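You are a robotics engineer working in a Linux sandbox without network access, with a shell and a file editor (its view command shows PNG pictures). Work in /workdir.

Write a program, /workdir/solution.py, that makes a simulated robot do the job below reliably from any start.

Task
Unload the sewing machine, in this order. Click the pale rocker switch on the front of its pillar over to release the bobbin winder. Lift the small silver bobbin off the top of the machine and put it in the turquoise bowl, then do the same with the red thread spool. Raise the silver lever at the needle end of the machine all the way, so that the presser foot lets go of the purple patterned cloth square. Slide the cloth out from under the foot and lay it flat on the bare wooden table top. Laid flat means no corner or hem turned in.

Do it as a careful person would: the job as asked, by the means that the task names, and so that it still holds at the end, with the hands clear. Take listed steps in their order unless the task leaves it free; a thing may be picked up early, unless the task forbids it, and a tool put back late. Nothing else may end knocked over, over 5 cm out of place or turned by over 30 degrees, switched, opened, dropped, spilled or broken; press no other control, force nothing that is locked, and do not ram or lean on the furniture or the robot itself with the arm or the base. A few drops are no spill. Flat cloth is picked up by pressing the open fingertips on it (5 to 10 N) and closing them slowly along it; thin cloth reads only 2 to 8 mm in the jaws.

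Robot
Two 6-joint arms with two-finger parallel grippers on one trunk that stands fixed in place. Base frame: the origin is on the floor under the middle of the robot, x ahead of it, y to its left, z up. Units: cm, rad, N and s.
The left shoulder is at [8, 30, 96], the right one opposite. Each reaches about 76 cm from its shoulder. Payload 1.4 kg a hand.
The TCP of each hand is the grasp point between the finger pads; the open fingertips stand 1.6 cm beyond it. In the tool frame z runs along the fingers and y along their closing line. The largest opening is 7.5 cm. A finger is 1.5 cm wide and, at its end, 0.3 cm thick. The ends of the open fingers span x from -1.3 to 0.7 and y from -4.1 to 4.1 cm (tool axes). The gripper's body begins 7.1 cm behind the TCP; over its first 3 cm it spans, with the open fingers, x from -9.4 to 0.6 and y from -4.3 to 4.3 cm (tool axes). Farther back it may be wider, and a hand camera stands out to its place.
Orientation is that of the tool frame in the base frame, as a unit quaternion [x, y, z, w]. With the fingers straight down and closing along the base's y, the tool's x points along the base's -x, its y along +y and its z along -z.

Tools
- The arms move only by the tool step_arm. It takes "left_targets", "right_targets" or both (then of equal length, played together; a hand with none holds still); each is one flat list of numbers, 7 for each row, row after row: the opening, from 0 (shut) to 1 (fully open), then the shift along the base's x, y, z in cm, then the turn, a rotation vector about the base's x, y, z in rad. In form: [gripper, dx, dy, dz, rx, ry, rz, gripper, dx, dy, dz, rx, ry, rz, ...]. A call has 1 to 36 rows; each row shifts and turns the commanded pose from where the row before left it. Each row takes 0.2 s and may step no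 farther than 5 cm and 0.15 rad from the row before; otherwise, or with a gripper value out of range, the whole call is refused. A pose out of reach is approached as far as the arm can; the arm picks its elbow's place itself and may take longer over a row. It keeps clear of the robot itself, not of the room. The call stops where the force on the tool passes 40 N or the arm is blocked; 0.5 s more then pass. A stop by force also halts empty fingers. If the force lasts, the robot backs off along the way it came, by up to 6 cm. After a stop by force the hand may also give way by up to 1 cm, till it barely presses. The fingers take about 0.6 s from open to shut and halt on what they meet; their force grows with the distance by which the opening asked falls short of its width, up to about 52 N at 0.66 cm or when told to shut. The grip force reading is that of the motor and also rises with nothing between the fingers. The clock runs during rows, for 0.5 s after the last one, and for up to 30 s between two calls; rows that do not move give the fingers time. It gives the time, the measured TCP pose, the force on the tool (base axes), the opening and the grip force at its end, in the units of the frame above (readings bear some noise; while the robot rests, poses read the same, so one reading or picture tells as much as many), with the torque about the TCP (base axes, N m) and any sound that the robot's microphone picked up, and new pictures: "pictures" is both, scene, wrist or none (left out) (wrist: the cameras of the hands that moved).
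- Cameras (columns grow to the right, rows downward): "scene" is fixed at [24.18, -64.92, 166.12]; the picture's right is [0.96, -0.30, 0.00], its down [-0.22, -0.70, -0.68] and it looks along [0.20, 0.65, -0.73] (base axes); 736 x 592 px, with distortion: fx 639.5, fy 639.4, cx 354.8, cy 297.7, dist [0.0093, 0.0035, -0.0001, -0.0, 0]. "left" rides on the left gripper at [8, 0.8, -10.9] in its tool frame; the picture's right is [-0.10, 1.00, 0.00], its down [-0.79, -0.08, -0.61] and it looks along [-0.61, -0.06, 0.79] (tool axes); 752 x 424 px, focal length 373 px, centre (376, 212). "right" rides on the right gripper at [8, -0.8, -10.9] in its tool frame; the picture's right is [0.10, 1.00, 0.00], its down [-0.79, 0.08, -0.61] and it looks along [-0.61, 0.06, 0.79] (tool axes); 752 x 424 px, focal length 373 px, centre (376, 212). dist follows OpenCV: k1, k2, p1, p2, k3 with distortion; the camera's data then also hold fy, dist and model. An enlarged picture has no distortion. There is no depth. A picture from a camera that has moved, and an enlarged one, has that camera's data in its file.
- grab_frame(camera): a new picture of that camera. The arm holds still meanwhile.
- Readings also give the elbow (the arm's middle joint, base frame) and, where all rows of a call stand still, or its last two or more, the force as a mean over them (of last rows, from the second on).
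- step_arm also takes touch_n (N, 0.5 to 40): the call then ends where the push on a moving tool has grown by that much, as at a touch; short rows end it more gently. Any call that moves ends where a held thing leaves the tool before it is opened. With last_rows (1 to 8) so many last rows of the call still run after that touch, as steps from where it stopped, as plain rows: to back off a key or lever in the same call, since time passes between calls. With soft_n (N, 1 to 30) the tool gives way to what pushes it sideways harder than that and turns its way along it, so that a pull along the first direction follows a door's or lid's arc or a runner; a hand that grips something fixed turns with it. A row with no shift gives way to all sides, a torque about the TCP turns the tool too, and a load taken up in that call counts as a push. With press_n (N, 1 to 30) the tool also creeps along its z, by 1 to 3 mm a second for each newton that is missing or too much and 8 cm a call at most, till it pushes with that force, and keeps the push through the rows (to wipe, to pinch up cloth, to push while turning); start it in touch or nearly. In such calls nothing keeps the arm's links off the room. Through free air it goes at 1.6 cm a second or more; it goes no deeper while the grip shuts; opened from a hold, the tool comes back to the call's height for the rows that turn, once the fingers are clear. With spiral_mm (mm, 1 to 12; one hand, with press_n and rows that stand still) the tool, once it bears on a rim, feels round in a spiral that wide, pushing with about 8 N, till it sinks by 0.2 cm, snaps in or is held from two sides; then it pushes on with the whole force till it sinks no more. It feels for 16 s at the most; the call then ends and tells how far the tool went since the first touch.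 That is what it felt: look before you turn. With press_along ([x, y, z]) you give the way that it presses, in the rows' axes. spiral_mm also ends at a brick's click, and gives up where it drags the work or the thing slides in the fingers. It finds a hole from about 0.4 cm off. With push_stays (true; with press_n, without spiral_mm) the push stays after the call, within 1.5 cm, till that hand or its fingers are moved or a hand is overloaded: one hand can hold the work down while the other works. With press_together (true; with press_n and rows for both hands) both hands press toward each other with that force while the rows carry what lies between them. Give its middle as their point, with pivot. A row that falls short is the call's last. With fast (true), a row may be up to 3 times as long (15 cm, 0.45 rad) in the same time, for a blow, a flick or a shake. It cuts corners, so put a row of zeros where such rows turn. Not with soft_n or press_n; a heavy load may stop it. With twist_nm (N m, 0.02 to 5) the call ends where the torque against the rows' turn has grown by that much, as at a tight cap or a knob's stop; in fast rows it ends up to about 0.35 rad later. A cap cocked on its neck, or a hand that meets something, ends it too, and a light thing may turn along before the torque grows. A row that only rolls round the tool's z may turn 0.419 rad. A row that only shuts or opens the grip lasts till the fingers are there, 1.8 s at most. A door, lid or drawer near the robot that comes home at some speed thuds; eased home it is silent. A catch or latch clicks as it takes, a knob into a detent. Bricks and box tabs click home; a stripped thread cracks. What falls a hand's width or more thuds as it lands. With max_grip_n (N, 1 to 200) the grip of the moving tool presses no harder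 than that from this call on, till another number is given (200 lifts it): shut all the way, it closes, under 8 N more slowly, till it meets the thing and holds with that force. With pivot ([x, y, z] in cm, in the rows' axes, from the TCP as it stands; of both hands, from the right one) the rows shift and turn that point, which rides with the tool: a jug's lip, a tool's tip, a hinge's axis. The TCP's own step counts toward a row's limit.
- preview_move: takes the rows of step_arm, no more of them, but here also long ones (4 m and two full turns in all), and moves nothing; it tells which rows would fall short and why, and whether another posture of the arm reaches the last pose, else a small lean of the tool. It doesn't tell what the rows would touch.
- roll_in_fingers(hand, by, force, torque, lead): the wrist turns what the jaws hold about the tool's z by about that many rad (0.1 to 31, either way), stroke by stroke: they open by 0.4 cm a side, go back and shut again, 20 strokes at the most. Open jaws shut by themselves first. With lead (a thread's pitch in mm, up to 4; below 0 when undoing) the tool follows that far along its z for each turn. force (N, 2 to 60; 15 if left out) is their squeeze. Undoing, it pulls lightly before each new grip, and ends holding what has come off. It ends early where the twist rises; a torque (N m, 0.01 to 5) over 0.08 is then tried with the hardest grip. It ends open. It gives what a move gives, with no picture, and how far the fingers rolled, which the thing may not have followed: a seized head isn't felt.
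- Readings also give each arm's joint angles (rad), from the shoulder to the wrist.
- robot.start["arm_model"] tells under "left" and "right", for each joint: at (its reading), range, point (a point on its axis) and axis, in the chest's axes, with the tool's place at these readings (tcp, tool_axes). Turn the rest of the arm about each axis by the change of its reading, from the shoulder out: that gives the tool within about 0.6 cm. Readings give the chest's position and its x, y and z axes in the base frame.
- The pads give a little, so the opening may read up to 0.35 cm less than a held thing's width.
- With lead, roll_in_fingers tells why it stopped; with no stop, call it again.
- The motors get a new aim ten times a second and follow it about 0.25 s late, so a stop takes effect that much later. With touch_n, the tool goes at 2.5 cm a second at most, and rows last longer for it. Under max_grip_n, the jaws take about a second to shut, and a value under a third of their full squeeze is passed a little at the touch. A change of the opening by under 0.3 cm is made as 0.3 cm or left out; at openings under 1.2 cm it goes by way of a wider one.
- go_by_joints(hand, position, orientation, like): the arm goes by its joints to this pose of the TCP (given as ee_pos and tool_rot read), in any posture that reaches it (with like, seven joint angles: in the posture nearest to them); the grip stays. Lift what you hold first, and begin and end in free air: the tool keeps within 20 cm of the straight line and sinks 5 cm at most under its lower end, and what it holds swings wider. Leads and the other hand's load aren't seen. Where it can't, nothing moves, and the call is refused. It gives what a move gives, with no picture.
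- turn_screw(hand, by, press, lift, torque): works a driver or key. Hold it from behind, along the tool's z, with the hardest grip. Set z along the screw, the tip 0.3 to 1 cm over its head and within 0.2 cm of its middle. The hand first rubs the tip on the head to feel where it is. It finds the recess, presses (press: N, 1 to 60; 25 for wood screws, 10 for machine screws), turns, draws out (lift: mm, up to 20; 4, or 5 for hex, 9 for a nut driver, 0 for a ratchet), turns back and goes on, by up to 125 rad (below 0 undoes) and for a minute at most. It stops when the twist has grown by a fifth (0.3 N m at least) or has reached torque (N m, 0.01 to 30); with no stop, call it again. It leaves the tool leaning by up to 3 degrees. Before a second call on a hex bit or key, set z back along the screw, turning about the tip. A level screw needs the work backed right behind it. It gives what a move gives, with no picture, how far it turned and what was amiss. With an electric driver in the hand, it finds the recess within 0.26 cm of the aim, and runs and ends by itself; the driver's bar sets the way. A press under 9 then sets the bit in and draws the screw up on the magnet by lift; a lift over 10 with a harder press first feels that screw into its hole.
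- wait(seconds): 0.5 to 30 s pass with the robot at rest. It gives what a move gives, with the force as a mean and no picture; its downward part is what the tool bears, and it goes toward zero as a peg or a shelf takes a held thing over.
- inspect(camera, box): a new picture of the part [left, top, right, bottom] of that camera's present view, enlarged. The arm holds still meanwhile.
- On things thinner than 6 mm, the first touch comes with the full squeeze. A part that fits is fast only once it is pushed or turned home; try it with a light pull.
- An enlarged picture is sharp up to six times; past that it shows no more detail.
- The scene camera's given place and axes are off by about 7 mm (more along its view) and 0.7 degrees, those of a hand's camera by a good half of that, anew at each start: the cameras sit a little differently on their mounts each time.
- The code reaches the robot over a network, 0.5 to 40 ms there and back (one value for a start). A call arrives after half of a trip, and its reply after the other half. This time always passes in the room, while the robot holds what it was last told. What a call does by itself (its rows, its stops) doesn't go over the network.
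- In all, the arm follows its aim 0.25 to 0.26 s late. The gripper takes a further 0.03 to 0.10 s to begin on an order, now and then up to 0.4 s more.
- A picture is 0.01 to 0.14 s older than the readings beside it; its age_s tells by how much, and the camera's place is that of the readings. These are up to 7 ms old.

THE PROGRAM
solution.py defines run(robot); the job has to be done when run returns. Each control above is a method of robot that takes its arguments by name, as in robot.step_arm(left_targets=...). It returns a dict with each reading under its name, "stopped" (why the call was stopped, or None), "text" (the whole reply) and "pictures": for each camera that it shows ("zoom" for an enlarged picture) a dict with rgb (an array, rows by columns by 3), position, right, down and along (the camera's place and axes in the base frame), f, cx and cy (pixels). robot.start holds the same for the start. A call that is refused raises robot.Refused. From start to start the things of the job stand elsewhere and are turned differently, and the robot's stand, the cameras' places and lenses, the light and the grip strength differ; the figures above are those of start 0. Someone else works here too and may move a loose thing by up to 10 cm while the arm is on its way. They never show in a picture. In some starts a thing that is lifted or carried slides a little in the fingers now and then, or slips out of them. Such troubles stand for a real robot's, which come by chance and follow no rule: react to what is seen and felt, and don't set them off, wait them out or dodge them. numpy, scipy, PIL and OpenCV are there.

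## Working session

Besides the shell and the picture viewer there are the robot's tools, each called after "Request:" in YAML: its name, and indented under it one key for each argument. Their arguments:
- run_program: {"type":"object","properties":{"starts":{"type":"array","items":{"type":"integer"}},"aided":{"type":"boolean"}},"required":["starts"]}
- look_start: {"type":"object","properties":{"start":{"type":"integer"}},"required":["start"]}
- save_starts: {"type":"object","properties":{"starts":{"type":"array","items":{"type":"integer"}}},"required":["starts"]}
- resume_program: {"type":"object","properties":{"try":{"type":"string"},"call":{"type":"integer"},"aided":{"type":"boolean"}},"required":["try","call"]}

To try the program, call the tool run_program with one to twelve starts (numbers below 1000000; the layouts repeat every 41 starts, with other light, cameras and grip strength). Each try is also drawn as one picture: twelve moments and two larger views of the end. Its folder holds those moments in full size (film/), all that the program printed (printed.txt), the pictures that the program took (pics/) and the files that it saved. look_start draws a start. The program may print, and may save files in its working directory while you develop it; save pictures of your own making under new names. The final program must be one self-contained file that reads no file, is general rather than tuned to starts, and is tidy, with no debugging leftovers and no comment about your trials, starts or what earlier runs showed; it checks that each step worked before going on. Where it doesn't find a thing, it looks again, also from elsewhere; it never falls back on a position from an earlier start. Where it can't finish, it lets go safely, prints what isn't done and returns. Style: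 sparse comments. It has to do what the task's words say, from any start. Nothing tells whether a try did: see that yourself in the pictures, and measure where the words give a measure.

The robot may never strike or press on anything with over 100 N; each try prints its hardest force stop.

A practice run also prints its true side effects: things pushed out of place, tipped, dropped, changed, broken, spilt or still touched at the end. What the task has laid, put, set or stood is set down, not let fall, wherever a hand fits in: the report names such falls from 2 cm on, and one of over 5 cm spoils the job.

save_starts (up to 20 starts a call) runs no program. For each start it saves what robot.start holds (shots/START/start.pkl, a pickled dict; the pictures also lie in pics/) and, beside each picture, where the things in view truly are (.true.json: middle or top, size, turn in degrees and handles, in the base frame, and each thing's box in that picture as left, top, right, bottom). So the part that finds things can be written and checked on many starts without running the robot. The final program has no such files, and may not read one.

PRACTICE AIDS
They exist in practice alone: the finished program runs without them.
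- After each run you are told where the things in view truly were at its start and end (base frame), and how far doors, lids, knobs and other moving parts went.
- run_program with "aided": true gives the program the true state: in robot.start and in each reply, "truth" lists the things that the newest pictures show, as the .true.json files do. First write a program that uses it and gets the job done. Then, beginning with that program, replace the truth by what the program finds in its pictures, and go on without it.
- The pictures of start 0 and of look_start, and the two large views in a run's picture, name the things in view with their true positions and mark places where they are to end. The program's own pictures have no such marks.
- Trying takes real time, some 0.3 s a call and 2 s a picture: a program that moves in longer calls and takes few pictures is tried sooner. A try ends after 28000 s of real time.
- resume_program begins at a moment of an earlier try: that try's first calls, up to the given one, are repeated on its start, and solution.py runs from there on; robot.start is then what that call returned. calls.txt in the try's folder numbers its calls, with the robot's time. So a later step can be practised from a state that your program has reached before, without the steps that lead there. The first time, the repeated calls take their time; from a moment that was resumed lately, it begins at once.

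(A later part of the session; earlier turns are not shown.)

```bash
cd /workdir && cat src/c_job.py
```

```text
# ----------------------------------------------------------------- the job

BARE_TABLE = np.array([-32.0, -6.0, 0.0])
REST = {'left': pose(facing(-80, 70), [27, 34, 106]), 'right': pose(facing(-130, 70), [26, -50, 104])}


class Bobbin:
    name, width, length, lying = 'bobbin', 2.0, 1.15, 0.9
    grasp, on_tool, opening, within = BOBBIN_CUP + Z * 0.35, np.array([0.7, 0, 0.3]), 3.6, 0.2
    held, below, ahead = box([-0.2, -1.2, -1], [1.8, 1.2, 1.6]), 1.9, 1.3
    truth = 'bobbin'  #DEV

    @staticmethod
    def shows(darkness, _):
        return darkness > 0.4


class Spool:
    name, width, length, lying = 'spool', 2.85, 4.25, 1.5
    grasp, on_tool, opening, within = SPOOL_CUP + Z * 0.8, np.array([0.7, 0, 0.2]), 5.5, 0.35
    held, below, ahead = box([-2.2, -1.7, -1.6], [3.2, 1.7, 2]), 2.7, -0.4
    truth = 'red thread spool'  #DEV

    @staticmethod
    def shows(_, warm_area):
        return warm_area > 6


class Job:
    def __init__(self, robot):
        self.robot = robot
        self.left, self.right = Hand(robot, 'left'), Hand(robot, 'right')
        self.tilt, self.lever, self.on_top = ROCKER_TILT, LEVER_DOWN, {'spool', 'bobbin'}
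        self.bowl, self.cloth, self.pinches, self.spreads = None, FOOT, 0, 0

    @property
    def parts(self):
        loose = spool_shape() * ('spool' in self.on_top) + bobbin_shape() * ('bobbin' in self.on_top)
        return BODY + rocker_shape(self.tilt) + lever_shape(self.lever) + loose

    def scene(self):
        view = View(self.robot.grab_frame(camera='scene')['pictures']['scene'])
        view.free[view.cover(self.left.silhouette() + self.right.silhouette())] = 0
        return view

    def first_views(self):
        """Pictures of the room from one place after another, each with how far its camera may be tilted."""
        for hand in (self.left, self.right):
            hand.move(shift(Z * 11) @ hand.tool, REST[hand.side], within=1.5)
        self.right.calibrate()
        yield self.scene(), 0.8
        for swing in (-70, -110):
            self.right.move(pose(facing(swing, 70), [28, -20, 104]), within=1.5)
            yield self.scene(), 0.8
            yield self.right.picture(), 2.5

    def find_machine(self):
        best = 0.45
        for view, tilt in self.first_views():
            machine, support = find_machine(view, self.parts, tilt)
            dlog('machine', None if machine is None else machine[:3, 3], 'q', support)  #DEV
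            dev_save(view, 'scene', self.parts if machine is not None else ())  #DEV
            if support > best:
                best, found, self.bowl = support, machine, find_bowl(view, self.parts)
            if best > 0.65:
                break
        if best == 0.45:
            raise Unfinished('it is in none of the pictures')
        self.left.machine = self.right.machine = found
        return True

    def face_machine(self):
        def overview(swing, pitch):
            return [pose(facing(swing, pitch), [5, -19, 24])]
        self.right.move(*overview(*self.right.choose([(-15, 35), (-25, 35), (-15, 50), (0, 60)], overview)), within=1.5)

    def take_bearings(self):
        hand = self.right
        self.face_machine()
        hand.calibrate()
        if not hand.look(self.parts).fitted:
            return False
        self.before = self.survey(), self.bowl
        return self.bowl is not None

    def survey(self, held=()):
        """Pictures from above of the table round the machine; the bowl is placed anew by them."""
        hand, views = self.right, []
        if not held:
            hand.opening = FULL_WIDTH
        for point in ([22, -10, 0], [-20, -10, 0], [4, -14, 0]):
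            swing = hand.bearing(point)
            hand.watch(point, 42, [(swing / 2, 100), (swing, 100), (swing / 2, 90), (swing, 90), (swing, 80)])
            views.append(hand.look(self.parts, held))
            bowl = find_bowl(views[-1], self.parts)
            dlog('  bowl', bowl)  #DEV
            if bowl is not None:
                self.bowl = bowl
        return views

    def click_rocker(self):
        hand, face = self.right, ROCKER + [0, -0.8, 1.1]
        axes = facing(0.5 * hand.bearing(face), 0)
        far, near, through = (placed(axes, face - axes[:, 2] * gap, TIP) for gap in (4, 0.8, -0.4))
        if 'click' not in hand.heard:
            hand.opening = 0
            hand.move(shift([-2, -6, 1]) @ far, far)
            hand.look(self.parts)
            if not hand.guide(near, self.parts, 0.2):
                return False
            hand.travel(through, pace=0.4, free=False)
            for force in (4, 7, 10, 13, 17, 21, 26, 32):
                if 'click' in hand.heard or hand.lean(axes[:, 2] * force):
                    break
            hand.lean(np.zeros(3))
        hand.move(far)
        if 'click' in hand.heard:
            self.tilt = -ROCKER_TILT
        return self.tilt < 0

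    def unload(self, thing):
        if self.right.holding:
            return self.put_in_bowl(thing)
        if thing.name in self.on_top:
            return self.lift_off(thing) and self.put_in_bowl(thing)
        self.right.move(self.way_into_bowl(thing)[0], within=1.5)
        return self.sees_in_bowl(thing) or (self.pick_up(thing) and self.put_in_bowl(thing))

    def lift_off(self, thing):
        hand = self.right

        def poses(swing, pitch, deep):
            axes, grasp = facing(swing, pitch), thing.grasp + Z * max(0, -0.012 * pitch)
            return [placed(axes, grasp + Z * up, thing.on_tool + Z * (deep + back))
                    for up, back in ((1, 7), (1, 3), (0.8, 0), (0, 0))]
        options = [(-20, 5, 0), (-28, 0, 0), (-28, -5, 0), (-30, -5, 0.4),
                   (-32, -10, 0.4), (-32, -10, 0.7), (-32, -15, 0.8)]
        far, near, above, around = poses(*hand.choose(options, poses, 0.17))
        hand.opening = thing.opening
        hand.move(shift([0, -5, 0]) @ far, far, within=1.0)
        hand.look(self.parts)
        if not (hand.guide(near, self.parts, 0.3) and hand.guide(above, self.parts, 0.25)):
            hand.move(far)
            return False
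        for _ in range(4):
            hand.guide(around, self.parts, thing.within)
            width = hand.grip(0, max_grip_n=25)
            if abs(width - thing.width) < 0.35:
                break
            hand.grip(thing.opening)
            around = shift(Z * (0.2 if width > thing.width else -0.2)) @ around
        else:
            self.on_top.discard(thing.name)
            hand.move(above, far)
            return False
        hand.holding = 0.5
        dev_state(self, 'gripped')  #DEV
        for force in (2, 4, 6, 8, 11, 15, 20):
            hand.lean(Z * force, steady=force > 2)
            if hand.tool[2, 3] > around[2, 3] + 2.2:
                break
        hand.unwind()
        self.on_top.discard(thing.name)
        dev_truth(self, thing.truth)  #DEV
        hand.travel(pose(facing(-20, 10), [around[0, 3] - 3, -11, 30]))
        return True

    def pick_up(self, thing):
        """Find a thing that has slipped by what has changed round the machine, and take it from above."""
        hand, (earlier, old_bowl) = self.right, self.before
        views, bowl = self.survey(), bowl_shape(self.bowl)
        hidden = [part.points for part in BODY[4:] + lever_shape(self.lever) + bowl_shape(old_bowl) + bowl]
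        found = [find_fallen(*pair, thing.lying, hidden) for pair in zip(views, earlier) if pair[0].fitted]
        strength, spot = max(found, key=lambda item: item[0], default=(0, None))
        dlog('  FALLEN', found)  #DEV
        dev_truth(self, thing.truth, 'turquoise bowl')  #DEV
        if strength < 0.13:
            self.on_top.add(thing.name)  # it may have dropped back on its pin
            return False
        hand.opening, swing = max(thing.width, thing.length) + 2.6, hand.bearing(spot)

        def poses(swing, pitch):
            axes = facing(swing, pitch)
            return [placed(axes, spot + Z * up - axes[:, 2] * back, TIP + X * 0.15)
                    for up, back in ((5, 6), (2, 2), (0.35, 0))]
        options = [(swing + more, pitch) for more in (0, 25, -25, 50, -50, 75, -75) for pitch in (70, 85, 55, 45)]
        far, near, around = poses(*hand.choose(options, poses, 0.05, OBSTACLES + bowl))
        hand.move(far, within=1.5)
        hand.guide(near, self.parts, 0.4, 2, bowl)
        hand.guide(around, self.parts, 0.25, 3, bowl)
        width = hand.grip(0, max_grip_n=25)
        if min(abs(width - thing.width), abs(width - thing.length)) < 0.17:
            hand.holding = 0.5
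        else:
            hand.grip(min(width + 3, FULL_WIDTH))
        hand.travel(near, far)
        return hand.holding > 0

    def way_into_bowl(self, thing):
        """Poses from above the bowl down to where the thing lies on its floor."""
        def poses(swing, pitch):
            axes, ahead = facing(swing, pitch), facing(swing, 0)[:, 2]
            stages = (BOWL_HEIGHT + 6, -3), (BOWL_HEIGHT + 2.5, 0), (BOWL_FLOOR + thing.below, thing.ahead)
            return [pose(axes, self.bowl + Z * up + ahead * on) for up, on in stages]
        swing = self.right.bearing(self.bowl)
        return poses(*self.right.choose([(swing, pitch) for pitch in (70, 60, 50, 45)], poses))

    def put_in_bowl(self, thing):
        hand, held, way = self.right, [thing.held], self.way_into_bowl(thing)
        hand.move(way[0], within=1.5)
        for stage in range(3):
            if stage:
                hand.travel(way[stage], pace=1.5, free=stage == 1)
            view, last = hand.look(self.parts, held, bowl_shape(self.bowl)), self.bowl
            bowl = find_bowl(view, self.parts) if stage < 2 else None
            dlog('  bowl', bowl)  #DEV
            self.bowl = last if bowl is None else bowl
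            if norm(self.bowl - last) > 2 or not shows_bowl(view, self.bowl):
                hand.travel(shift(Z * max(1, BOWL_HEIGHT + 6 - hand.tool[2, 3])) @ hand.tool)
                if bowl is None:
                    self.survey(held)
                return False
            way = shift(self.bowl - last) @ way
        hand.release(hand.width + 1.2)
        hand.move(way[1], way[0], within=1.5)
        dev_truth(self, thing.truth, 'turquoise bowl')  #DEV
        return self.sees_in_bowl(thing)

    def sees_in_bowl(self, thing):
        view = self.right.look(self.parts, (), bowl_shape(self.bowl))
        bowl = find_bowl(view, self.parts)
        dlog('  bowl after', bowl)  #DEV
        self.bowl = self.bowl if bowl is None else bowl
        dlog('  CONTENTS', bowl_contents(view, self.bowl))  #DEV
        return shows_bowl(view, self.bowl) and thing.shows(*bowl_contents(view, self.bowl))

    def raise_lever(self):
        """Grip the rod from the front left, clear of the tension knob, and roll it up to its stop."""
        hand = self.right

        def holding(ahead, angle, back=0.0):
            across = np.cross(ahead, lever_axis(angle))
            across /= norm(across)
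            axes = np.c_[np.cross(across, ahead), across, ahead]
            return placed(axes, LEVER + 3.4 * lever_axis(angle), Z * (0.6 + back))

        def poses(swing, pitch):
            stages = (self.lever, 6), (self.lever, 2.5), (self.lever, 0), (-4, 0), (0, 5)
            return [holding(facing(swing, pitch)[:, 2], *stage) for stage in stages]
        far, near, around, _, _ = poses(*hand.choose([(-38, 3), (-38, 0), (-35, 5), (-35, 0)], poses, 0.12))
        hand.opening = 3.0
        if norm(hand.error(far)[0]) > 10:
            hand.travel(pose(facing(-25, 25, 20), [-12, -18, 19]), shift([0, -4, 2]) @ far)
        hand.move(far, within=1.0)
        hand.look(self.parts)
        hand.guide(near, self.parts, 0.3)
        hand.guide(around, self.parts, 0.25)
        held, angle = abs(hand.grip(0, max_grip_n=40) - LEVER_THICK) < 0.35, self.lever
        dev_state(self, 'lever gripped')  #DEV
        for step in ([max(self.lever - 4, 4)] + [4] * 8) * held:
            arc = [holding(around[:3, 2], angle - part * step) for part in (0.25, 0.5, 0.75, 1)]
            stopped = hand.travel(*arc, pace=0.8, free=False)
            angle, before = np.degrees(np.arctan(-hand.tool[0, 1] / hand.tool[2, 1])), angle
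            held = hand.width > 0.5
            dlog('   angle', angle, 'M', hand.machine[:3, :3].T @ hand.reply['right_moment'])  #DEV
            if stopped or not held or angle > before - (2.5 if angle < -1.5 else 1.3):
                break
        hand.grip(3.0)
        if held and angle < 8:
            hand.travel(shift(Z * 1.3) @ holding(around[:3, 2], 0), pace=0.5, free=False)
            hand.lean(Z * 3)
            hand.lean(np.zeros(3))
            angle = 0
        self.lever = np.clip(angle, 0, LEVER_DOWN)
        hand.travel(shift(Z * 0.5) @ holding(around[:3, 2], self.lever, 5), pace=1.5)
        self.lever = find_lever(hand.look(self.parts), self.lever)
        dlog('  LEVER', self.lever)  #DEV
        dev_truth(self, 'presser foot lever', 'presser foot')  #DEV
        if self.lever == 0:
            self.park(hand)
        return self.lever == 0

    def park(self, hand):
        tool = hand.tool
        hand.move(pose(facing(-25, 35), [tool[0, 3], tool[1, 3] - 8, 24]), hand.placing(REST[hand.side]), within=1.5)

    def see_cloth(self):
        """Points all over the cloth, seen whole from above."""
        hand = self.left
        hand.opening = FULL_WIDTH
        for swing, elsewhere in ((-30, [-24, -4, 2]), (-10, [-36, -8, 0]), (-45, FOOT),
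                                 (0, [-24, -12, 0]), (-20, FOOT), (-30, FOOT)):
            hand.watch(self.cloth, 39, [(swing + more, pitch) for pitch in (85, 75, 65, 55) for more in (0, -15)])
            if len(hand.shots) < 4:
                hand.calibrate()
                hand.grip(FULL_WIDTH)
            view = hand.look(self.parts)
            cloth = find_cloth(view) if view.fitted else None
            watched, self.cloth = self.cloth, elsewhere if cloth is None else cloth.mean(0)
            if cloth is None or norm(self.cloth - watched) > 5:
                continue
            dlog('  WHOLE', view.shows_all_round(cloth))  #DEV
            if view.shows_all_round(cloth) or on_machine(cloth):
                c = corners_of(cloth)  #DEV
                dev_save(view, 'cloth', marks=np.r_[c, [pinch_spot(cloth)]])  #DEV
                dlog('  CLOTH', c.round(1).tolist(), 'sides', norm(c - np.roll(c, 1, 0), axis=1), 'spot', pinch_spot(cloth))  #DEV
                return cloth
        raise Unfinished('the cloth is not to be seen')

    def lay_cloth(self):
        if not self.left.shots:
            self.left.calibrate()
        cloth = self.see_cloth()
        dev_truth(self, 'unsewn pot holder')  #DEV
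        if on_machine(cloth):
            self.draw_cloth(cloth)
        elif lies_flat(cloth):
            hand = self.left
            hand.move(hand.placing(REST[hand.side]), within=1.5)
            return True
        else:
            self.spread_cloth(cloth)
        return False

    def take_cloth(self, grasp):
        """Set the fingertips on the cloth and pinch it, a little harder each time."""
        hand, back = self.left, -grasp[:3, 2]
        hand.move(shift(Z * 4 + back * 5) @ grasp, shift(Z * 2 + back * 2) @ grasp)
        hand.look(self.parts)
        hand.guide(shift(Z) @ grasp, self.parts, 0.3, 3)
        if norm(hand.error(shift(Z) @ grasp)[0]) > 0.8:
            return False
        hand.travel(grasp, free=False)
        self.pinches += 1
        return hand.stroke(min(7 + self.pinches, 10), hand.opening, 0) > 0.1

    def carry_cloth(self, cloth, grasp, *path):
        """Take the cloth along the poses and spread the pinch out at the last."""
        hand = self.left
        held = self.take_cloth(grasp)
        dev_state(self, 'pinched')  #DEV
        for target in path:
            if not held or hand.travel(target, pace=1.0, free=False):
                break
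            held, self.cloth = hand.width > 0.1, cloth.mean(0) + (target - grasp)[:3, 3]
            dev_cloth(self)  #DEV
        else:
            hand.stroke(6, 1.3, 6.5)
        hand.release(max(hand.opening, 4.5))
        hand.travel(shift(Z * 3 - hand.tool[:3, 2] * 3) @ hand.tool)

    def draw_cloth(self, cloth):
        """Draw the cloth down onto the table by its front left corner."""
        hand, spot = self.left, pinch_spot(cloth)
        hand.opening = 4.0
        start = hand.choose([(-50, pitch) for pitch in ((50, 40, 35, 30, 25, 22) if spot[2] > 4 else (58, 65, 75, 50))],
                            lambda *angles: [placed(facing(*angles), spot, TOE)], 0.12, OBSTACLES[2:])
        goal = np.array([np.clip(spot[0] - 6, -41, -37), -7, 0])

        def path(*end):
            for way, turned in ((0.33, 0.15), (0.55, 0.55), (0.76, 0.85), (1, 1)):
                place = spot + way * (goal - spot)
                place[2] = np.interp(place[0], [goal[0], -32, -27, -22.5], [0.9, 1.8, 4.0, 6.5])
                yield placed(facing(*np.add(start, turned * np.subtract(end, start))), place, TOE)
        end = hand.choose([(swing, pitch) for swing in (-75, -65, -50) for pitch in (58, 65, 75, 85)],
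                          lambda *angles: list(path(*angles)))
        self.carry_cloth(cloth, placed(facing(*start), spot, TOE), *path(*end))

    def spread_cloth(self, cloth):
        """Lift the cloth by the middle of a hem, so that it hangs open, and lay it down again."""
        hand, hems = self.left, whole_hems(cloth)
        hand.opening, first, self.spreads = 3.5, self.spreads % 2, self.spreads + 1

        def poses(hem, pitch):
            middle, out = hems[hem]
            spot, swing = middle - 2.3 * out, (np.degrees(np.arctan2(out[1], out[0])) + 150) % 180 - 150
            places = spot, spot + Z * 7, BARE_TABLE - 5 * out + Z * 12, BARE_TABLE + 5.5 * out + Z * 0.9
            return [placed(facing(swing, pitch), place, TOE) for place in places]
        options = [(hem, pitch) for hem in (first, 1 - first, 2) for pitch in (70, 80, 90, 60)]
        dlog('  HEMS', hems)  #DEV
        self.carry_cloth(cloth, *poses(*hand.choose(options, poses, 0.06, OBSTACLES)))

    def persist(self, step, *args):
        """Try a step again until it has been seen to work."""
        blocks = 0
        for _ in range(10):
            try:
                if step(*args):
                    return
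                dlog('RETRY')  #DEV
            except Slipped:
                dlog('SLIPPED')  #DEV
                continue
            except Blocked:
                dlog('BLOCKED')  #DEV
                for hand in (self.left, self.right):
                    if hand.reply['stopped']:
                        hand.back_off()
                blocks += 1
                if blocks > 1:
                    raise Unfinished('something is in the way')
        raise Unfinished('it failed again and again')

    def let_go(self):
        """Set down what is still held, away from the bowl, and take the hands clear."""
        hand = self.right
        if hand.holding:
            spot = max(np.array([[-15, -16, 2.2], [2, -16, 2.2]]), key=lambda place: norm(place - self.bowl))
            axes, hand.holding = facing(hand.bearing(spot), 55), 0.0
            if not hand.travel(pose(axes, spot + Z * 10), free=False):
                hand.travel(pose(axes, spot), pace=1.5, free=False)
        for hand in (self.left, self.right):
            if hand.clearance([hand.tool], BODY + lever_shape(self.lever)) < 4:
                hand.release(min(hand.width + 1.5, FULL_WIDTH))
                hand.back_off()


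def run(robot):
    job = Job(robot)
    steps = [('find the sewing machine', job.find_machine),
             ('find the bowl', job.take_bearings),
             ('click the rocker switch', job.click_rocker),
             ('put the bobbin in the bowl', job.unload, Bobbin),
             ('put the spool in the bowl', job.unload, Spool),
             ('raise the lever', job.raise_lever),
             ('lay the cloth on the table', job.lay_cloth)]
    steps = steps[dev_start(job):]  #DEV
    try:
        while steps:
            job.persist(*steps[0][1:])
            steps.pop(0)
            dev_state(job, str(7 - len(steps)))  #DEV
    except Exception as reason:
        dlog(__import__('traceback').format_exc())  #DEV
        print('Could not %s: %s.' % (steps[0][0], reason))
        print('Not done: %s.' % ', '.join(step[0] for step in steps))
        job.let_go()
```

```bash
cd /workdir && cat src/a_vision.py
```

```text
"""Unload the sewing machine: rocker, bobbin, spool, lever, cloth.

Places are kept in the machine's frame: the origin is on the table under its
middle, x runs from the needle to the hand wheel, y from front to back, z up.
The hands are guided by fitting the machine's outline in their own cameras.
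"""
from functools import lru_cache
from itertools import combinations

import cv2
import numpy as np
from scipy.linalg import block_diag
from scipy.spatial import ConvexHull
from scipy.spatial.transform import Rotation
import pickle  #DEV

inv, norm = np.linalg.inv, np.linalg.norm
X, Y, Z = np.eye(3)
RNG = np.random.default_rng(0)

TABLE_HEIGHT = 76.0
TABLE_LOW, TABLE_HIGH = np.array([-108.0, -24.1, -3.0]), np.array([36.0, 25.9, 0.0])
BED_TOP = 5.5
ROCKER = np.array([11.0, -4.0, 19.0])
ROCKER_TILT = 8.0
BOBBIN_CUP = np.array([12.5, 0.0, 25.0])
SPOOL_CUP = np.array([5.0, 0.0, 25.37])
LEVER = np.array([-16.3, 1.2, 16.0])
LEVER_DOWN, LEVER_THICK = 50.0, 0.95
FOOT = np.array([-13.0, 0.0, BED_TOP])
CLOTH_SIDE, CLOTH_THICK = 12.8, 0.7
BOWL_RADIUS, BOWL_HEIGHT, BOWL_FLOOR = 5.5, 5.1, 0.4


class Unfinished(Exception):
    pass


class Slipped(Exception):
    pass


class Blocked(Exception):
    pass


# ---------------------------------------------------------------- geometry

def turn(vector):
    return Rotation.from_rotvec(vector).as_matrix()


def rotvec(matrix):
    return Rotation.from_matrix(matrix).as_rotvec()


def pose(axes, place):
    result = np.eye(4)
    result[:3, :3], result[:3, 3] = axes, place
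    return result


def shift(vector):
    return pose(np.eye(3), vector)


def apply(frame, points):
    return np.asarray(points, float) @ frame[:3, :3].T + frame[:3, 3]


def nudge(frame, change, pivot):
    spin = turn(change[3:])
    return pose(spin, pivot + change[:3] - spin @ pivot) @ frame


def offset(frame, origin, pivot):
    change = frame @ inv(origin)
    return np.r_[apply(change, pivot) - pivot, rotvec(change[:3, :3])]


def spread(cm, degrees):
    return np.diag(np.r_[np.broadcast_to(cm, 3), np.radians(np.broadcast_to(degrees, 3))] ** 2)


def spread_along(frame, cm):
    return block_diag(np.outer(frame[:3, 2], frame[:3, 2]) * cm ** 2, np.zeros((3, 3)))


def box(low, high, fillet=0.0):
    low, high = np.add(low, fillet), np.subtract(high, fillet)
    signs = np.array(np.meshgrid([-1, 1], [-1, 1], [-1, 1])).reshape(3, -1).T
    ways = (signs[1:] + 1) / 2
    ways /= norm(ways, axis=1)[:, None]
    return np.concatenate([np.where(s > 0, high, low) + fillet * s * (ways if fillet else ways[:1]) for s in signs])


def lathe(origin, axis, rings, count=24):
    side = np.cross(axis, Y if abs(axis[1]) < 0.9 else X)
    side /= norm(side)
    angle = np.arange(count)[:, None] * 2 * np.pi / count
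    circle = np.cos(angle) * side + np.sin(angle) * np.cross(axis, side)
    return np.concatenate([np.add(origin, along * axis) + radius * circle for along, radius in rings])


class Part:
    """A convex solid of one stuff."""

    def __init__(self, stuff, points):
        self.stuff, self.points = stuff, np.asarray(points, float)
        hull = ConvexHull(self.points)
        faces = hull.equations
        self.planes = np.unique(faces.round(4), axis=0)
        face, corner = np.nonzero(hull.neighbors > np.arange(len(faces))[:, None])
        other = hull.neighbors[face, corner]
        bent = np.abs(faces[face] - faces[other]).max(1) > 1e-4
        face, corner, other = face[bent], corner[bent], other[bent]
        self.ends = np.c_[hull.simplices[face, (corner + 1) % 3], hull.simplices[face, (corner + 2) % 3]]
        self.sides, self.triangles = (faces[face], faces[other]), self.points[hull.simplices]

    def surface(self, spacing=0.7):
        found = []
        for a, b, c in self.triangles:
            count = int(max(norm(b - a), norm(c - a), norm(c - b)) / spacing) + 1
            i, j = np.nonzero(np.add.outer(np.arange(count + 1), np.arange(count + 1)) <= count)
            found.append(a + np.outer(i / count, b - a) + np.outer(j / count, c - a))
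        points = np.concatenate(found)
        return points[np.unique((points / spacing).round(), axis=0, return_index=True)[1]]

    def distance(self, points):
        return (points @ self.planes[:, :3].T + self.planes[:, 3]).max(1)

    def hit(self, eye, rays):
        rate = rays @ self.planes[:, :3].T
        run = -(self.planes @ np.r_[eye, 1]) / np.where(np.abs(rate) < 1e-9, 1e-9, rate)
        near = np.where(rate < 0, run, -np.inf).max(1)
        far = np.where(rate >= 0, run, np.inf).min(1)
        return np.where((near < far) & (near > 0), near, np.inf)

    def outline(self, eye, spacing):
        """Points on the silhouette as seen from eye, with their outward normals."""
        front, back = (side @ np.r_[eye, 1] > 0 for side in self.sides)
        a, b = self.points[self.ends[front != back].T]
        normal = np.cross(a - eye, b - eye)
        span = norm(normal, axis=1)
        normal *= (np.sign(((a - self.points.mean(0)) * normal).sum(1)) / span)[:, None]
        angle = np.arctan2(span, ((a - eye) * (b - eye)).sum(1))
        run = np.r_[0, np.cumsum(angle)]
        at = np.arange(spacing / 2, run[-1], spacing)
        i = np.searchsorted(run, at) - 1
        return a[i] + (b[i] - a[i]) * ((at - run[i]) / angle[i])[:, None], normal[i]


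# ------------------------------------------------------------------ shapes

def machine_body():
    def ring(x, z, radius):
        return lathe([x, 0, z], X, [(0, radius)])
    return [
        Part('table', box(TABLE_LOW, TABLE_HIGH)),
        Part('wood', box([-21, -10.5, 0.05], [21, 10.5, 4.48], 0.8)),
        Part('enamel', box([-18.42, -8.45, 4.48], [18.42, 8.45, BED_TOP], 0.25)),
        Part('plain', box([-19.4, -8.6, BED_TOP - 0.1], [-5, 5, BED_TOP + CLOTH_THICK])),
        Part('enamel', lathe([11, 0, 0], Z, [(5.4, 4.45), (9.4, 3.1)])),
        Part('enamel', lathe([11, 0, 0], Z, [(9.4, 3.24), (20.5, 3.45)])),
        Part('enamel', np.r_[ring(-12, 20.48, 2.7), ring(0, 20.91, 2.47)]),
        Part('enamel', np.r_[ring(0, 20.91, 2.47), ring(15.0, 20.52, 3.28)]),
        Part('enamel', box([-15.6, -2.46, 12.55], [-11.3, 2.46, 23.96], 1.0)),
        Part('chrome', lathe(SPOOL_CUP, Z, [(-1.6, 1.97), (0, 1.97)])),
        Part('chrome', lathe(BOBBIN_CUP, Z, [(-0.9, 1.43), (0, 1.43)])),
        Part('shade', lathe(SPOOL_CUP, Z, [(-1.62, 1.97), (-1.6, 1.97)])),
        Part('shade', lathe(BOBBIN_CUP, Z, [(-0.92, 1.43), (-0.9, 1.43)])),
        Part('wheel', lathe([17.37, 0, 20.3], X, [(-0.75, 5.84), (-0.35, 6.2), (0.35, 6.2), (0.75, 5.84)], 32)),
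        Part('plain', box([-14.7, -5.4, 17.3], [-12.3, -2.5, 19.7])),
        Part('plain', box([9.8, -6.3, 11.8], [12.2, -3.4, 14.2])),
        Part('plain', lathe([0, 0, 14.5], X, [(21, 1.1), (28, 1.1)], 8)),
        Part('plain', box(FOOT + [-0.8, -1.6, 0.7], FOOT + [0.8, 1.6, 7.0])),
    ]


BODY = machine_body()


def rocker_shape(tilt):
    return [Part('white', box([-0.9, -0.62, -1.4], [0.9, 0.18, 1.4], 0.2) @ turn(X * np.radians(tilt)).T + ROCKER)]


def lever_axis(angle):
    return -X * np.cos(np.radians(angle)) - Z * np.sin(np.radians(angle))


def lever_shape(angle):
    return [Part('chrome', lathe(LEVER, lever_axis(angle), [(0, 0.39), (4.1, 0.39)], 12))]


def spool_shape():
    return [Part('red', lathe(SPOOL_CUP, Z, [(-0.8, 1.35), (2.8, 1.35)])),
            Part('cream', lathe(SPOOL_CUP, Z, [(2.8, 1.48), (3.16, 1.48)]))]


def bobbin_shape():
    return [Part('chrome', lathe(BOBBIN_CUP, Z, [(0.63, 1.01), (0.8, 1.01)]))]


def bowl_shape(place):
    rings = [(0, 2.6), (1.3, 3.8), (3.0, 4.85), (4.8, BOWL_RADIUS), (BOWL_HEIGHT, BOWL_RADIUS - 0.05)]
    return [Part('turquoise', lathe(place, Z, rings, 32))]


def finger_shapes(width):
    """Both fingers in the tool frame."""
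    kink = [(0.75, -0.05, -1.28), (0.75, 0.6, -1.28), (-2.39, -0.05, -1.28), (-2.39, 0.05, -1.28)]
    tip = [(0.66, -0.05, 1.35), (0.66, 0.22, 1.35), (-0.33, -0.05, 1.35), (-1.34, -0.05, 0.37)]
    root = [(0.82, -0.05, -5.22), (0.82, 2.17, -5.22), (0.58, 2.34, -6.14), (0.58, -0.05, -6.14),
            (-4.83, -0.05, -5.22), (-4.83, 0.45, -5.22)]
    return [Part('finger', (np.array(kink + end) + Y * width / 2) * [1, side, 1])
            for side in (-1, 1) for end in (tip, root)]


@lru_cache(None)
def hand_points(width):
    """Points all over the fingers, the gripper's body and the camera, in the tool frame."""
    finger = np.r_[box([-0.3, 0, 1.5], [0.7, 0.3, 1.6]), box([-9.1, 0, -7.1], [0.8, 2.35, -5])] + Y * width / 2
    camera = box([-1.3, -1.3, -2.6], [1.3, 1.3, 0]) @ turn(Y * 0.656) + [8, 0, -10.9]
    body, bracket = box([-9.4, -4.3, -16], [0.6, 4.3, -7.1]), box([0, -1, -13], [8, 1, -12])
    solids = finger, finger * [1, -1, 1], camera, body, bracket
    return np.concatenate([Part('plain', points).surface() for points in solids])


# ------------------------------------------------------------------ seeing

# How a stuff differs from what lies behind it, in lightness, blueness and redness.
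ANY = (0, 0, 0)
CONTRAST = {
    'enamel': {'room': (-1.3, 2, 0), 'table': (-0.5, 2.5, 0), 'wood': (0, 1.6, 0), 'white': (-2, 0, 0),
               'chrome': (-1, 1.5, 0), 'wheel': (-1, 1.5, 0)},
    'wood': {'room': (1.5, -1.5, 0), 'table': (1.5, -1.5, 0)},
    'white': {'enamel': (2, 0, 0)},
    'red': dict.fromkeys(('room', 'table', 'enamel', 'chrome', 'cream'), (0, 0, 1.8)),
    'cream': {'room': ANY, 'table': (1.5, 0, 0), 'red': (0, 0, -1.8), 'enamel': (1.5, 0, 0)},
    'chrome': {'room': ANY, 'table': ANY, 'enamel': ANY, 'wood': ANY, 'red': (0, 0, -1.5)},
    'shade': {'chrome': (-1.2, 0, 0), 'room': (-1.2, 0, 0)},
    'wheel': {'room': ANY},
    'turquoise': {'room': (0, 0, -1.2), 'table': (0, 0, -1.2), 'wood': (0, 0, -1.2), 'enamel': (0, 0, -1.5)},
    'finger': {'room': (-2.5, 1.5, -2.5)},
}


def colours(rgb):
    """Lightness, blueness and redness; shade and exposure leave the last two alone."""
    log = np.log(rgb + 6.0)
    return np.stack([log.mean(-1), log[..., 2] - log[..., 0], log[..., 0] - log[..., 1]], -1)


class View:
    """A picture, with the camera's pose as given (base frame) and as fitted (frame)."""

    def __init__(self, picture):
        rgb = picture['rgb']
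        self.f, self.centre = float(picture['f']), np.array([picture['cx'], picture['cy']]) - 0.5
        if picture.get('dist') is not None:
            ideal = np.array([[self.f, 0, self.centre[0]], [0, self.f, self.centre[1]], [0, 0, 1]])
            real = ideal.copy()
            real[1, 1] = picture.get('fy', self.f)
            rgb = cv2.undistort(rgb, real, np.array(picture['dist'], float), None, ideal)
        axes = np.c_[picture['right'], picture['down'], picture['along']]
        self.given = pose(turn(rotvec(axes)), picture['position'])
        self.frame = self.given
        self.rgb = cv2.GaussianBlur(rgb.astype(np.float32), (0, 0), 0.8)
        self.size = np.array(rgb.shape[1::-1])
        self.free = np.ones(rgb.shape[:2], np.uint8)
        self.raw = rgb  #DEV

    def project(self, points, frame=None):
        frame = self.frame if frame is None else frame
        local = (np.asarray(points, float) - frame[:3, 3]) @ frame[:3, :3]
        return self.centre + self.f * local[..., :2] / np.maximum(local[..., 2:], 1e-3)

    def rays(self, pixels):
        flat = (np.atleast_2d(pixels) - self.centre) / self.f
        return np.c_[flat, np.ones(len(flat))] @ self.frame[:3, :3].T

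    def on_level(self, pixels, height):
        rays, eye = self.rays(pixels), self.frame[:3, 3]
        return eye + rays * (height - eye[2]) / np.minimum(rays[:, 2:], -1e-3)

    def onto(self, pixels, height, solid):
        """Where the pixels' rays meet the solid, or else that level."""
        eye = self.frame[:3, 3]
        rays = self.on_level(pixels, height) - eye
        return eye + rays * np.minimum(solid.hit(eye, rays), 1)[:, None]

    def pick(self, image, pixels):
        index = np.clip(pixels, 0, self.size - 1).round().astype(int)
        return image[index[..., 1], index[..., 0]]

    def usable(self, pixels, margin=3):
        inside = ((pixels > margin) & (pixels < self.size - 1 - margin)).all(-1)
        return inside & (self.pick(self.free, pixels) > 0)

    def shows_all_round(self, points):
        return self.usable(self.project(points)[:, None] + [[3, 3], [3, -3], [-3, 3], [-3, -3]], 0).all()

    def cover(self, solids, frame=None, grow=4):
        mask = np.zeros_like(self.free)
        for points in solids:
            pixels = np.clip(self.project(points, frame), -5000, 5000).astype(np.int32)
            cv2.fillConvexPoly(mask, cv2.convexHull(pixels), 1)
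        return cv2.dilate(mask, np.ones((2 * grow + 1,) * 2, np.uint8)) > 0

    def purple(self):
        tone = colours(self.rgb)
        return tone[..., 2] + tone[..., 1] / 2

    def turquoise(self, strength=0.6):
        return colours(self.rgb)[..., 2] < -strength

    def blobs(self, mask, join=3, least=20):
        mask = cv2.morphologyEx((mask & (self.free > 0)).astype(np.uint8), cv2.MORPH_CLOSE,
                                cv2.getStructuringElement(cv2.MORPH_ELLIPSE, (join, join)))
        count, labels, stats, _ = cv2.connectedComponentsWithStats(mask)
        order = sorted(range(1, count), key=lambda i: -stats[i, 4])[:12]
        return [np.argwhere(labels == i)[:, ::-1].astype(float) for i in order if stats[i, 4] >= least]


class Edges:
    """The visible outline of some parts, and what the picture shows across it."""

    def __init__(self, view, frame, parts, others=(), step=5):
        self.view, self.frame, eye = view, frame, frame[:3, 3]
        found = [part.outline(eye, step / view.f) for part in parts]
        points, normals = (np.concatenate(column) for column in zip(*found))
        owner = np.repeat(np.arange(len(parts)), [len(f[0]) for f in found])
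        keep = ((points - eye) @ frame[:3, 2] > 2) & view.usable(view.project(points, frame))
        points, normals, owner = points[keep], normals[keep], owner[keep]
        solids, count = list(parts) + list(others), len(points)
        far = norm(points - eye, axis=1)
        aside = normals * (1.5 * far / view.f)[:, None]
        depth = np.array([solid.hit(eye, np.r_[points - aside, points + aside] - eye) for solid in solids])
        first = np.where(np.isfinite(depth.min(0)), depth.argmin(0), -1)
        stuffs = [solid.stuff for solid in solids] + ['room']
        contrast = [CONTRAST.get(stuffs[i], {}).get(stuffs[j]) for i, j in zip(owner, first[count:])]
        keep = (first[:count] == owner) & (depth.min(0)[count:] > 1 - 0.6 / far)
        keep &= np.array([c is not None for c in contrast], bool)
        self.points = points[keep]
        self.contrast = np.array([c for c, k in zip(contrast, keep) if k], np.float32).reshape(-1, 3)
        across = normals[keep] @ frame[:3, :2]
        self.across = across / norm(across, axis=1)[:, None]
        self.pixels = view.project(self.points, frame)

    def __len__(self):
        return len(self.points)

    def evidence(self, reach):
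        steps = np.arange(-reach - 2, reach + 3)[:, None]
        line = self.pixels[:, None] + steps * self.across[:, None]
        along = (self.across[:, ::-1] * [1, -1])[:, None]
        profile = np.mean([cv2.remap(self.view.rgb, (line + k * along).astype(np.float32), None, cv2.INTER_LINEAR,
                                     borderMode=cv2.BORDER_REPLICATE) for k in (-2, 0, 2)], 0)
        tone = colours(profile)
        change = tone[:, :-4] - tone[:, 4:]
        strength = (change * self.contrast[:, None]).sum(-1)
        unsigned = ~self.contrast.any(1)
        strength[unsigned] = 1.1 * norm(change[unsigned], axis=-1)
        return np.tanh(np.maximum(strength, 0)) * self.view.usable(line[:, 2:-2], 1), profile

    def match(self, reach):
        """How far off the true edge lies at each point, and how strong it is."""
        strength, profile = self.evidence(reach)
        steps, rows = np.arange(-reach, reach + 1), np.arange(len(self))
        best = (strength * np.exp(-0.6 * (steps / reach) ** 2)).argmax(1)
        piece = profile[rows[:, None], np.clip(best[:, None] + np.arange(-1, 6), 0, profile.shape[1] - 1)]
        slope = (np.diff(piece, axis=1) * (piece[:, -1] - piece[:, 0])[:, None]).sum(-1)
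        slope = np.maximum(slope, 0) ** 2 + 1e-6
        return steps[best] + slope @ np.arange(-2.5, 3) / slope.sum(1), strength[rows, best]

    def jacobian(self, pivot):
        axes = self.frame[:3, :3]
        local = (self.points - self.frame[:3, 3]) @ axes
        depthwise = -(self.across * local[:, :2]).sum(1) / local[:, 2]
        gain = self.view.f / local[:, 2:] * np.c_[self.across, depthwise] @ axes.T
        return -np.c_[gain, np.cross(self.points - pivot, gain)]

    def support(self, reach=3):
        if len(self) < 8:
            return 0.0
        miss, strength = self.match(reach)
        return float(np.mean((np.abs(miss) < 0.6 * reach) & (strength > 0.3)))


def rough_fit(edges, prior, pivot):
    """The best of many camera poses drawn from the prior."""
    root = np.linalg.cholesky(prior)
    gain = edges.jacobian(pivot) @ root
    reach = int(np.clip(3 * np.percentile(norm(gain, axis=1), 80), 6, 90))
    strength = edges.evidence(reach)[0].astype(np.float32)
    rows, best = np.arange(len(edges)), np.zeros((1, 6))
    for scale, count in ((1.0, 6000), (0.3, 3000), (0.12, 2000), (0.05, 1000)):
        blur = max(1.0, scale * reach / 18)
        wide = cv2.GaussianBlur(cv2.dilate(strength, np.ones((1, 2 * int(blur / 2) + 1))), (0, 1), blur)
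        wide = np.pad(wide - 0.5 * wide.mean(1, keepdims=True), ((0, 0), (1, 1)))
        tries = np.r_[best, best[RNG.integers(len(best), size=count)] + scale * RNG.standard_normal((count, 6))]
        index = np.clip((tries @ gain.T).round().astype(int) + reach + 1, 0, 2 * reach + 2)
        score = wide[rows, index].mean(1) - 0.003 * (tries ** 2).sum(1)
        best = tries[np.argsort(-score)[:max(6, int(40 * scale))]]
    return nudge(edges.frame, root @ best[0], pivot)


def fit(shots, guess, prior, pivot, others=()):
    """The camera pose that lays the parts of (view, parts) shots on their edges, the share on them, and its spread."""
    def outlines(frame, step=5):
        found = [Edges(view, frame, parts, others, step) for view, parts in shots]
        return [edges for edges in found if len(edges) >= 8]

    frame, weight_of_prior = guess, inv(prior)
    for edges in outlines(guess, 7)[:1]:
        frame = rough_fit(edges, prior, pivot)
    for reach in (10, 6, 4, 3):
        found = outlines(frame)
        if not found:
            return guess, 0.0, prior
        miss, strength = np.concatenate([edges.match(reach) for edges in found], 1)
        gain = np.concatenate([edges.jacobian(pivot) for edges in found])
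        pull, change, noise = weight_of_prior @ offset(frame, guess, pivot), np.zeros(6), reach / 3
        for _ in range(6):
            weight = strength ** 2 / (1 + ((miss - gain @ change) / noise) ** 2) ** 2 / (8 * noise ** 2)
            doubt = inv(gain.T @ (gain * weight[:, None]) + weight_of_prior)
            change = doubt @ (gain.T @ (weight * miss) - pull)
        frame = nudge(frame, change, pivot)
    return frame, float(np.mean((np.abs(miss - gain @ change) < 1.5) & (strength > 0.3))), doubt


def machine_candidates(view):
    """Likely poses of the machine in the base frame, from where its colours lie."""
    tone = colours(cv2.GaussianBlur(view.rgb, (0, 0), 2))
    blue = tone[..., 1] - np.percentile(tone[..., 1], 60)
    dark = tone[..., 0] < np.percentile(tone[..., 0], 85)
    maps = {'enamel': np.clip(blue / 0.3, -1, 1) * dark, 'wood': np.clip(-blue - 0.3, -1, 1),
            'cloth': 1.5 * np.clip(cv2.GaussianBlur(view.purple(), (0, 0), 3) / 0.3 - 0.5, 0, 1)}
    marks = {
        'enamel': [(x, 0, 20.5) for x in range(-13, 14, 3)] + [(11, 0, z) for z in (8, 11, 14, 17)]
        + [(x, y, BED_TOP) for x in (-2, 3, 16) for y in (-6, 6)] + [(-13.5, 0, 15)],
        'wood': [(x, y, 3.5) for x in range(-18, 19, 6) for y in (-9.8, 9.8)]
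        + [(x, y, 3.5) for x in (-20, 20) for y in (-5, 0, 5)],
        'cloth': [FOOT + (x, y, 0.5) for x in (-3, 1, 5) for y in (-6, -2, 2)] + [SPOOL_CUP + Z * 1.4] * 2}
    places = np.array(np.meshgrid(np.arange(20, 100, 2), np.arange(-70, 70, 2), [TABLE_HEIGHT])).reshape(3, -1).T
    found = []
    for yaw in np.radians(np.arange(0, 360, 5)):
        score = 0
        for name, points in marks.items():
            pixels = view.project(places[:, None] + np.array(points) @ turn(Z * yaw).T, view.given)
            score = score + (view.pick(maps[name], pixels) * view.usable(pixels)).mean(1)
        found.append((score.max(), pose(turn(Z * yaw), places[score.argmax()])))
    return [frame for _, frame in sorted(found, key=lambda item: -item[0])[:4]]


def find_machine(view, parts, tilt):
    """The machine's likeliest pose in the base frame and the share of its outline seen; also sets the view's frame."""
    prior, best, guesses = spread([2, 2, 1.2 * tilt], [tilt, tilt, 4]), (None, 0.0), machine_candidates(view)
    for _ in range(3):
        for guess in guesses:
            camera = inv(guess) @ view.given
            frame, support, _ = fit([(view, parts)], camera, prior + spread_along(camera, 2), Z * 10)
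            if support > best[1] and len(Edges(view, frame, parts)) > 60:
                view.frame, seen = frame, view.given @ inv(frame)
                best = pose(turn(Z * np.arctan2(seen[1, 0], seen[0, 0])), np.r_[seen[:2, 3], TABLE_HEIGHT]), support
        guesses = [best[0]] * 2 if best[1] else []
    return best


def find_bowl(view, machine):
    """The middle of the bowl's foot, or None."""
    for pixels in view.blobs(view.turquoise(), 5, 150)[:3]:
        points = view.on_level(pixels, 0.7 * BOWL_HEIGHT)
        place = np.r_[np.median(points[:, :2], 0), 0]
        if norm(place) > 60 or not 1.2 < points[:, :2].std(0).max() < 8:
            continue
        parts = bowl_shape(place)
        frame, support, _ = fit([(view, parts)], view.frame, spread([2, 2, 0.2], 0.2), place, machine)
        seen = len(Edges(view, frame, parts, machine)) * 5 / view.f * norm(place - frame[:3, 3])
        inside = view.pick(view.cover([parts[0].points], frame), pixels).mean()
        if support > 0.35 and seen > 12 and inside > 0.9:
            return apply(view.frame @ inv(frame), place) * [1, 1, 0]
    return None


def shows_bowl(view, place):
    """Whether the picture is turquoise where a bowl at that place would be."""
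    pixels = view.turquoise(0.15)[view.cover([bowl_shape(place)[0].points], grow=0) & (view.free > 0)]
    dlog('  turquoise', pixels.mean() if len(pixels) else None)  #DEV
    return len(pixels) > 200 and pixels.mean() > 0.55


def bowl_contents(view, place):
    """Of what lies in the bowl: how much darker its darkest spot is, and the area in cm2 that is red or cream."""
    inside = view.cover([lathe(place, Z, [(BOWL_HEIGHT, BOWL_RADIUS - 0.9)])], grow=0) & (view.free > 0)
    per_cm, light = view.f / norm(place - view.frame[:3, 3]), view.rgb[..., 1:].mean(-1)
    usual, tone = cv2.medianBlur(light.astype(np.uint8), int(2.4 * per_cm) | 1), colours(view.rgb)[inside]
    warm = (tone[:, 2] > -0.05) & (tone[:, 1] < -0.1)
    return np.log((usual + 6.0) / (light + 6))[inside].max(initial=0), warm.sum() / per_cm ** 2


def find_fallen(view, earlier, height, hidden):
    """The strength and place of the most marked change since an earlier picture from nearly there."""
    base = Part('plain', box([-20.5, -10, 0], [20.5, 10, BED_TOP + height]))
    pixels = np.argwhere(np.ones_like(view.free))[:, ::-1]
    points = view.onto(pixels, height, base).reshape(*view.free.shape, 3)
    there = earlier.project(points).astype(np.float32)
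    seen = (view.free > 0) & ~view.cover(hidden) & earlier.usable(there) & ~earlier.pick(earlier.cover(hidden), there)
    seen &= ((points[..., :2] > TABLE_LOW[:2] - 1) & (points[..., :2] < [TABLE_HIGH[0] + 1, 10])).all(-1)
    weight, reach = seen.astype(np.float32), np.ones((7, 7))

    def detail(rgb):
        log, share = np.log(rgb + 12), cv2.GaussianBlur(weight, (0, 0), 22)[..., None] + 1e-3
        return log - cv2.GaussianBlur(log * weight[..., None], (0, 0), 22) / share
    now, then = detail(view.rgb), detail(cv2.remap(earlier.rgb, there, None, cv2.INTER_LINEAR))
    change = np.maximum(now - cv2.dilate(then, reach), cv2.erode(then, reach) - now).max(-1).clip(0) * weight
    strength = cv2.GaussianBlur(change, (0, 0), 5)
    middle = points.reshape(-1, 3)[strength.argmax()]
    near = (norm(points - middle, axis=-1) < 1.5 + 2 * height) & (strength >= 0.3 * strength.max())
    return strength.max(), np.r_[points[near].mean(0)[:2], BED_TOP * (middle[2] > BED_TOP)]


def find_cloth(view):
    """Points spread over what is seen of the cloth, on the machine or on the table, or None."""
    blobs = view.blobs(view.purple() > 0.35, 9, 200)
    slope = Part('plain', np.r_[box([-23, -12.5, 0], [23, 12.5, 0.6]), box([-21, -10.5, 0], [21, 10.5, 5.0]),
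                                box([-18.9, -8.9, 0], [18.9, 8.9, BED_TOP + CLOTH_THICK])])
    found = []
    for pixels in blobs:
        points = view.onto(pixels, CLOTH_THICK, slope)
        belongs = not found or norm(points.mean(0) - found[0].mean(0)) < 10
        if belongs and norm(np.median(points, 0) - [-28, -4, 0]) < 25:
            found.append(points)
    return np.concatenate(found) if found else None


def find_lever(view, expected):
    """The lever's angle in degrees; the expected one unless the picture speaks against it."""
    def evidence(angle):
        return Edges(view, view.frame, lever_shape(angle), BODY, 2).support(4)
    best = max(np.arange(0, LEVER_DOWN + 1, 5), key=evidence)
    return best if evidence(best) > evidence(expected) + 0.2 else expected


def corners_of(points):
    """The four points that span the most of a flat patch, in order round it."""
    hull = points[ConvexHull(points[:, :2]).vertices]
    fours = hull[list(combinations(range(0, len(hull), 1 + len(hull) // 45), 4))]
    return fours[np.cross(fours[:, 2] - fours[:, 0], fours[:, 3] - fours[:, 1])[:, 2].argmax()]


def on_machine(cloth):
    return BODY[1].distance(cloth * [1, 1, 0] + Z * 2).min() < 0.8


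def lies_flat(cloth):
    """Whether the cloth has the outline of a whole square."""
    corners = corners_of(cloth)[:, :2]
    square, shortest = ConvexHull(corners).volume, norm(corners - np.roll(corners, 1, 0), axis=1).min()
    bulge = ConvexHull(cloth[:, :2]).volume / square
    dlog('  FLAT', shortest, square / CLOTH_SIDE ** 2, bulge)  #DEV
    return square > 0.82 * CLOTH_SIDE ** 2 and shortest > 0.8 * CLOTH_SIDE and bulge < 1.17


def depth_inside(cloth):
    sides = ConvexHull(cloth[:, :2]).equations
    return -(cloth[:, :2] @ sides[:, :2].T + sides[:, 2]).max(1)


def pinch_spot(cloth):
    """A place well inside the cloth's front left corner, on the bed or on the table but not between them."""
    unbacked = np.maximum(0, np.minimum(-15.5 - cloth[:, 0], cloth[:, 0] + 24.5))
    return cloth[np.argmin(cloth[:, :2] @ [0.7, 0.7] + 3 * np.maximum(0, 3.1 - depth_inside(cloth)) + 3 * unbacked)]


def whole_hems(cloth):
    """The middle and outward normal of each side, the likeliest whole and handy ones first."""
    starts = corners_of(cloth)
    ends = np.roll(starts, -1, 0)
    lengths = norm(ends - starts, axis=1)
    outs = np.cross(ends - starts, Z) / lengths[:, None]
    order = np.argsort(np.abs(lengths - 0.97 * CLOTH_SIDE) + outs @ [1, 1, 0])
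    return list(zip((starts + ends)[order] / 2, outs[order]))
```

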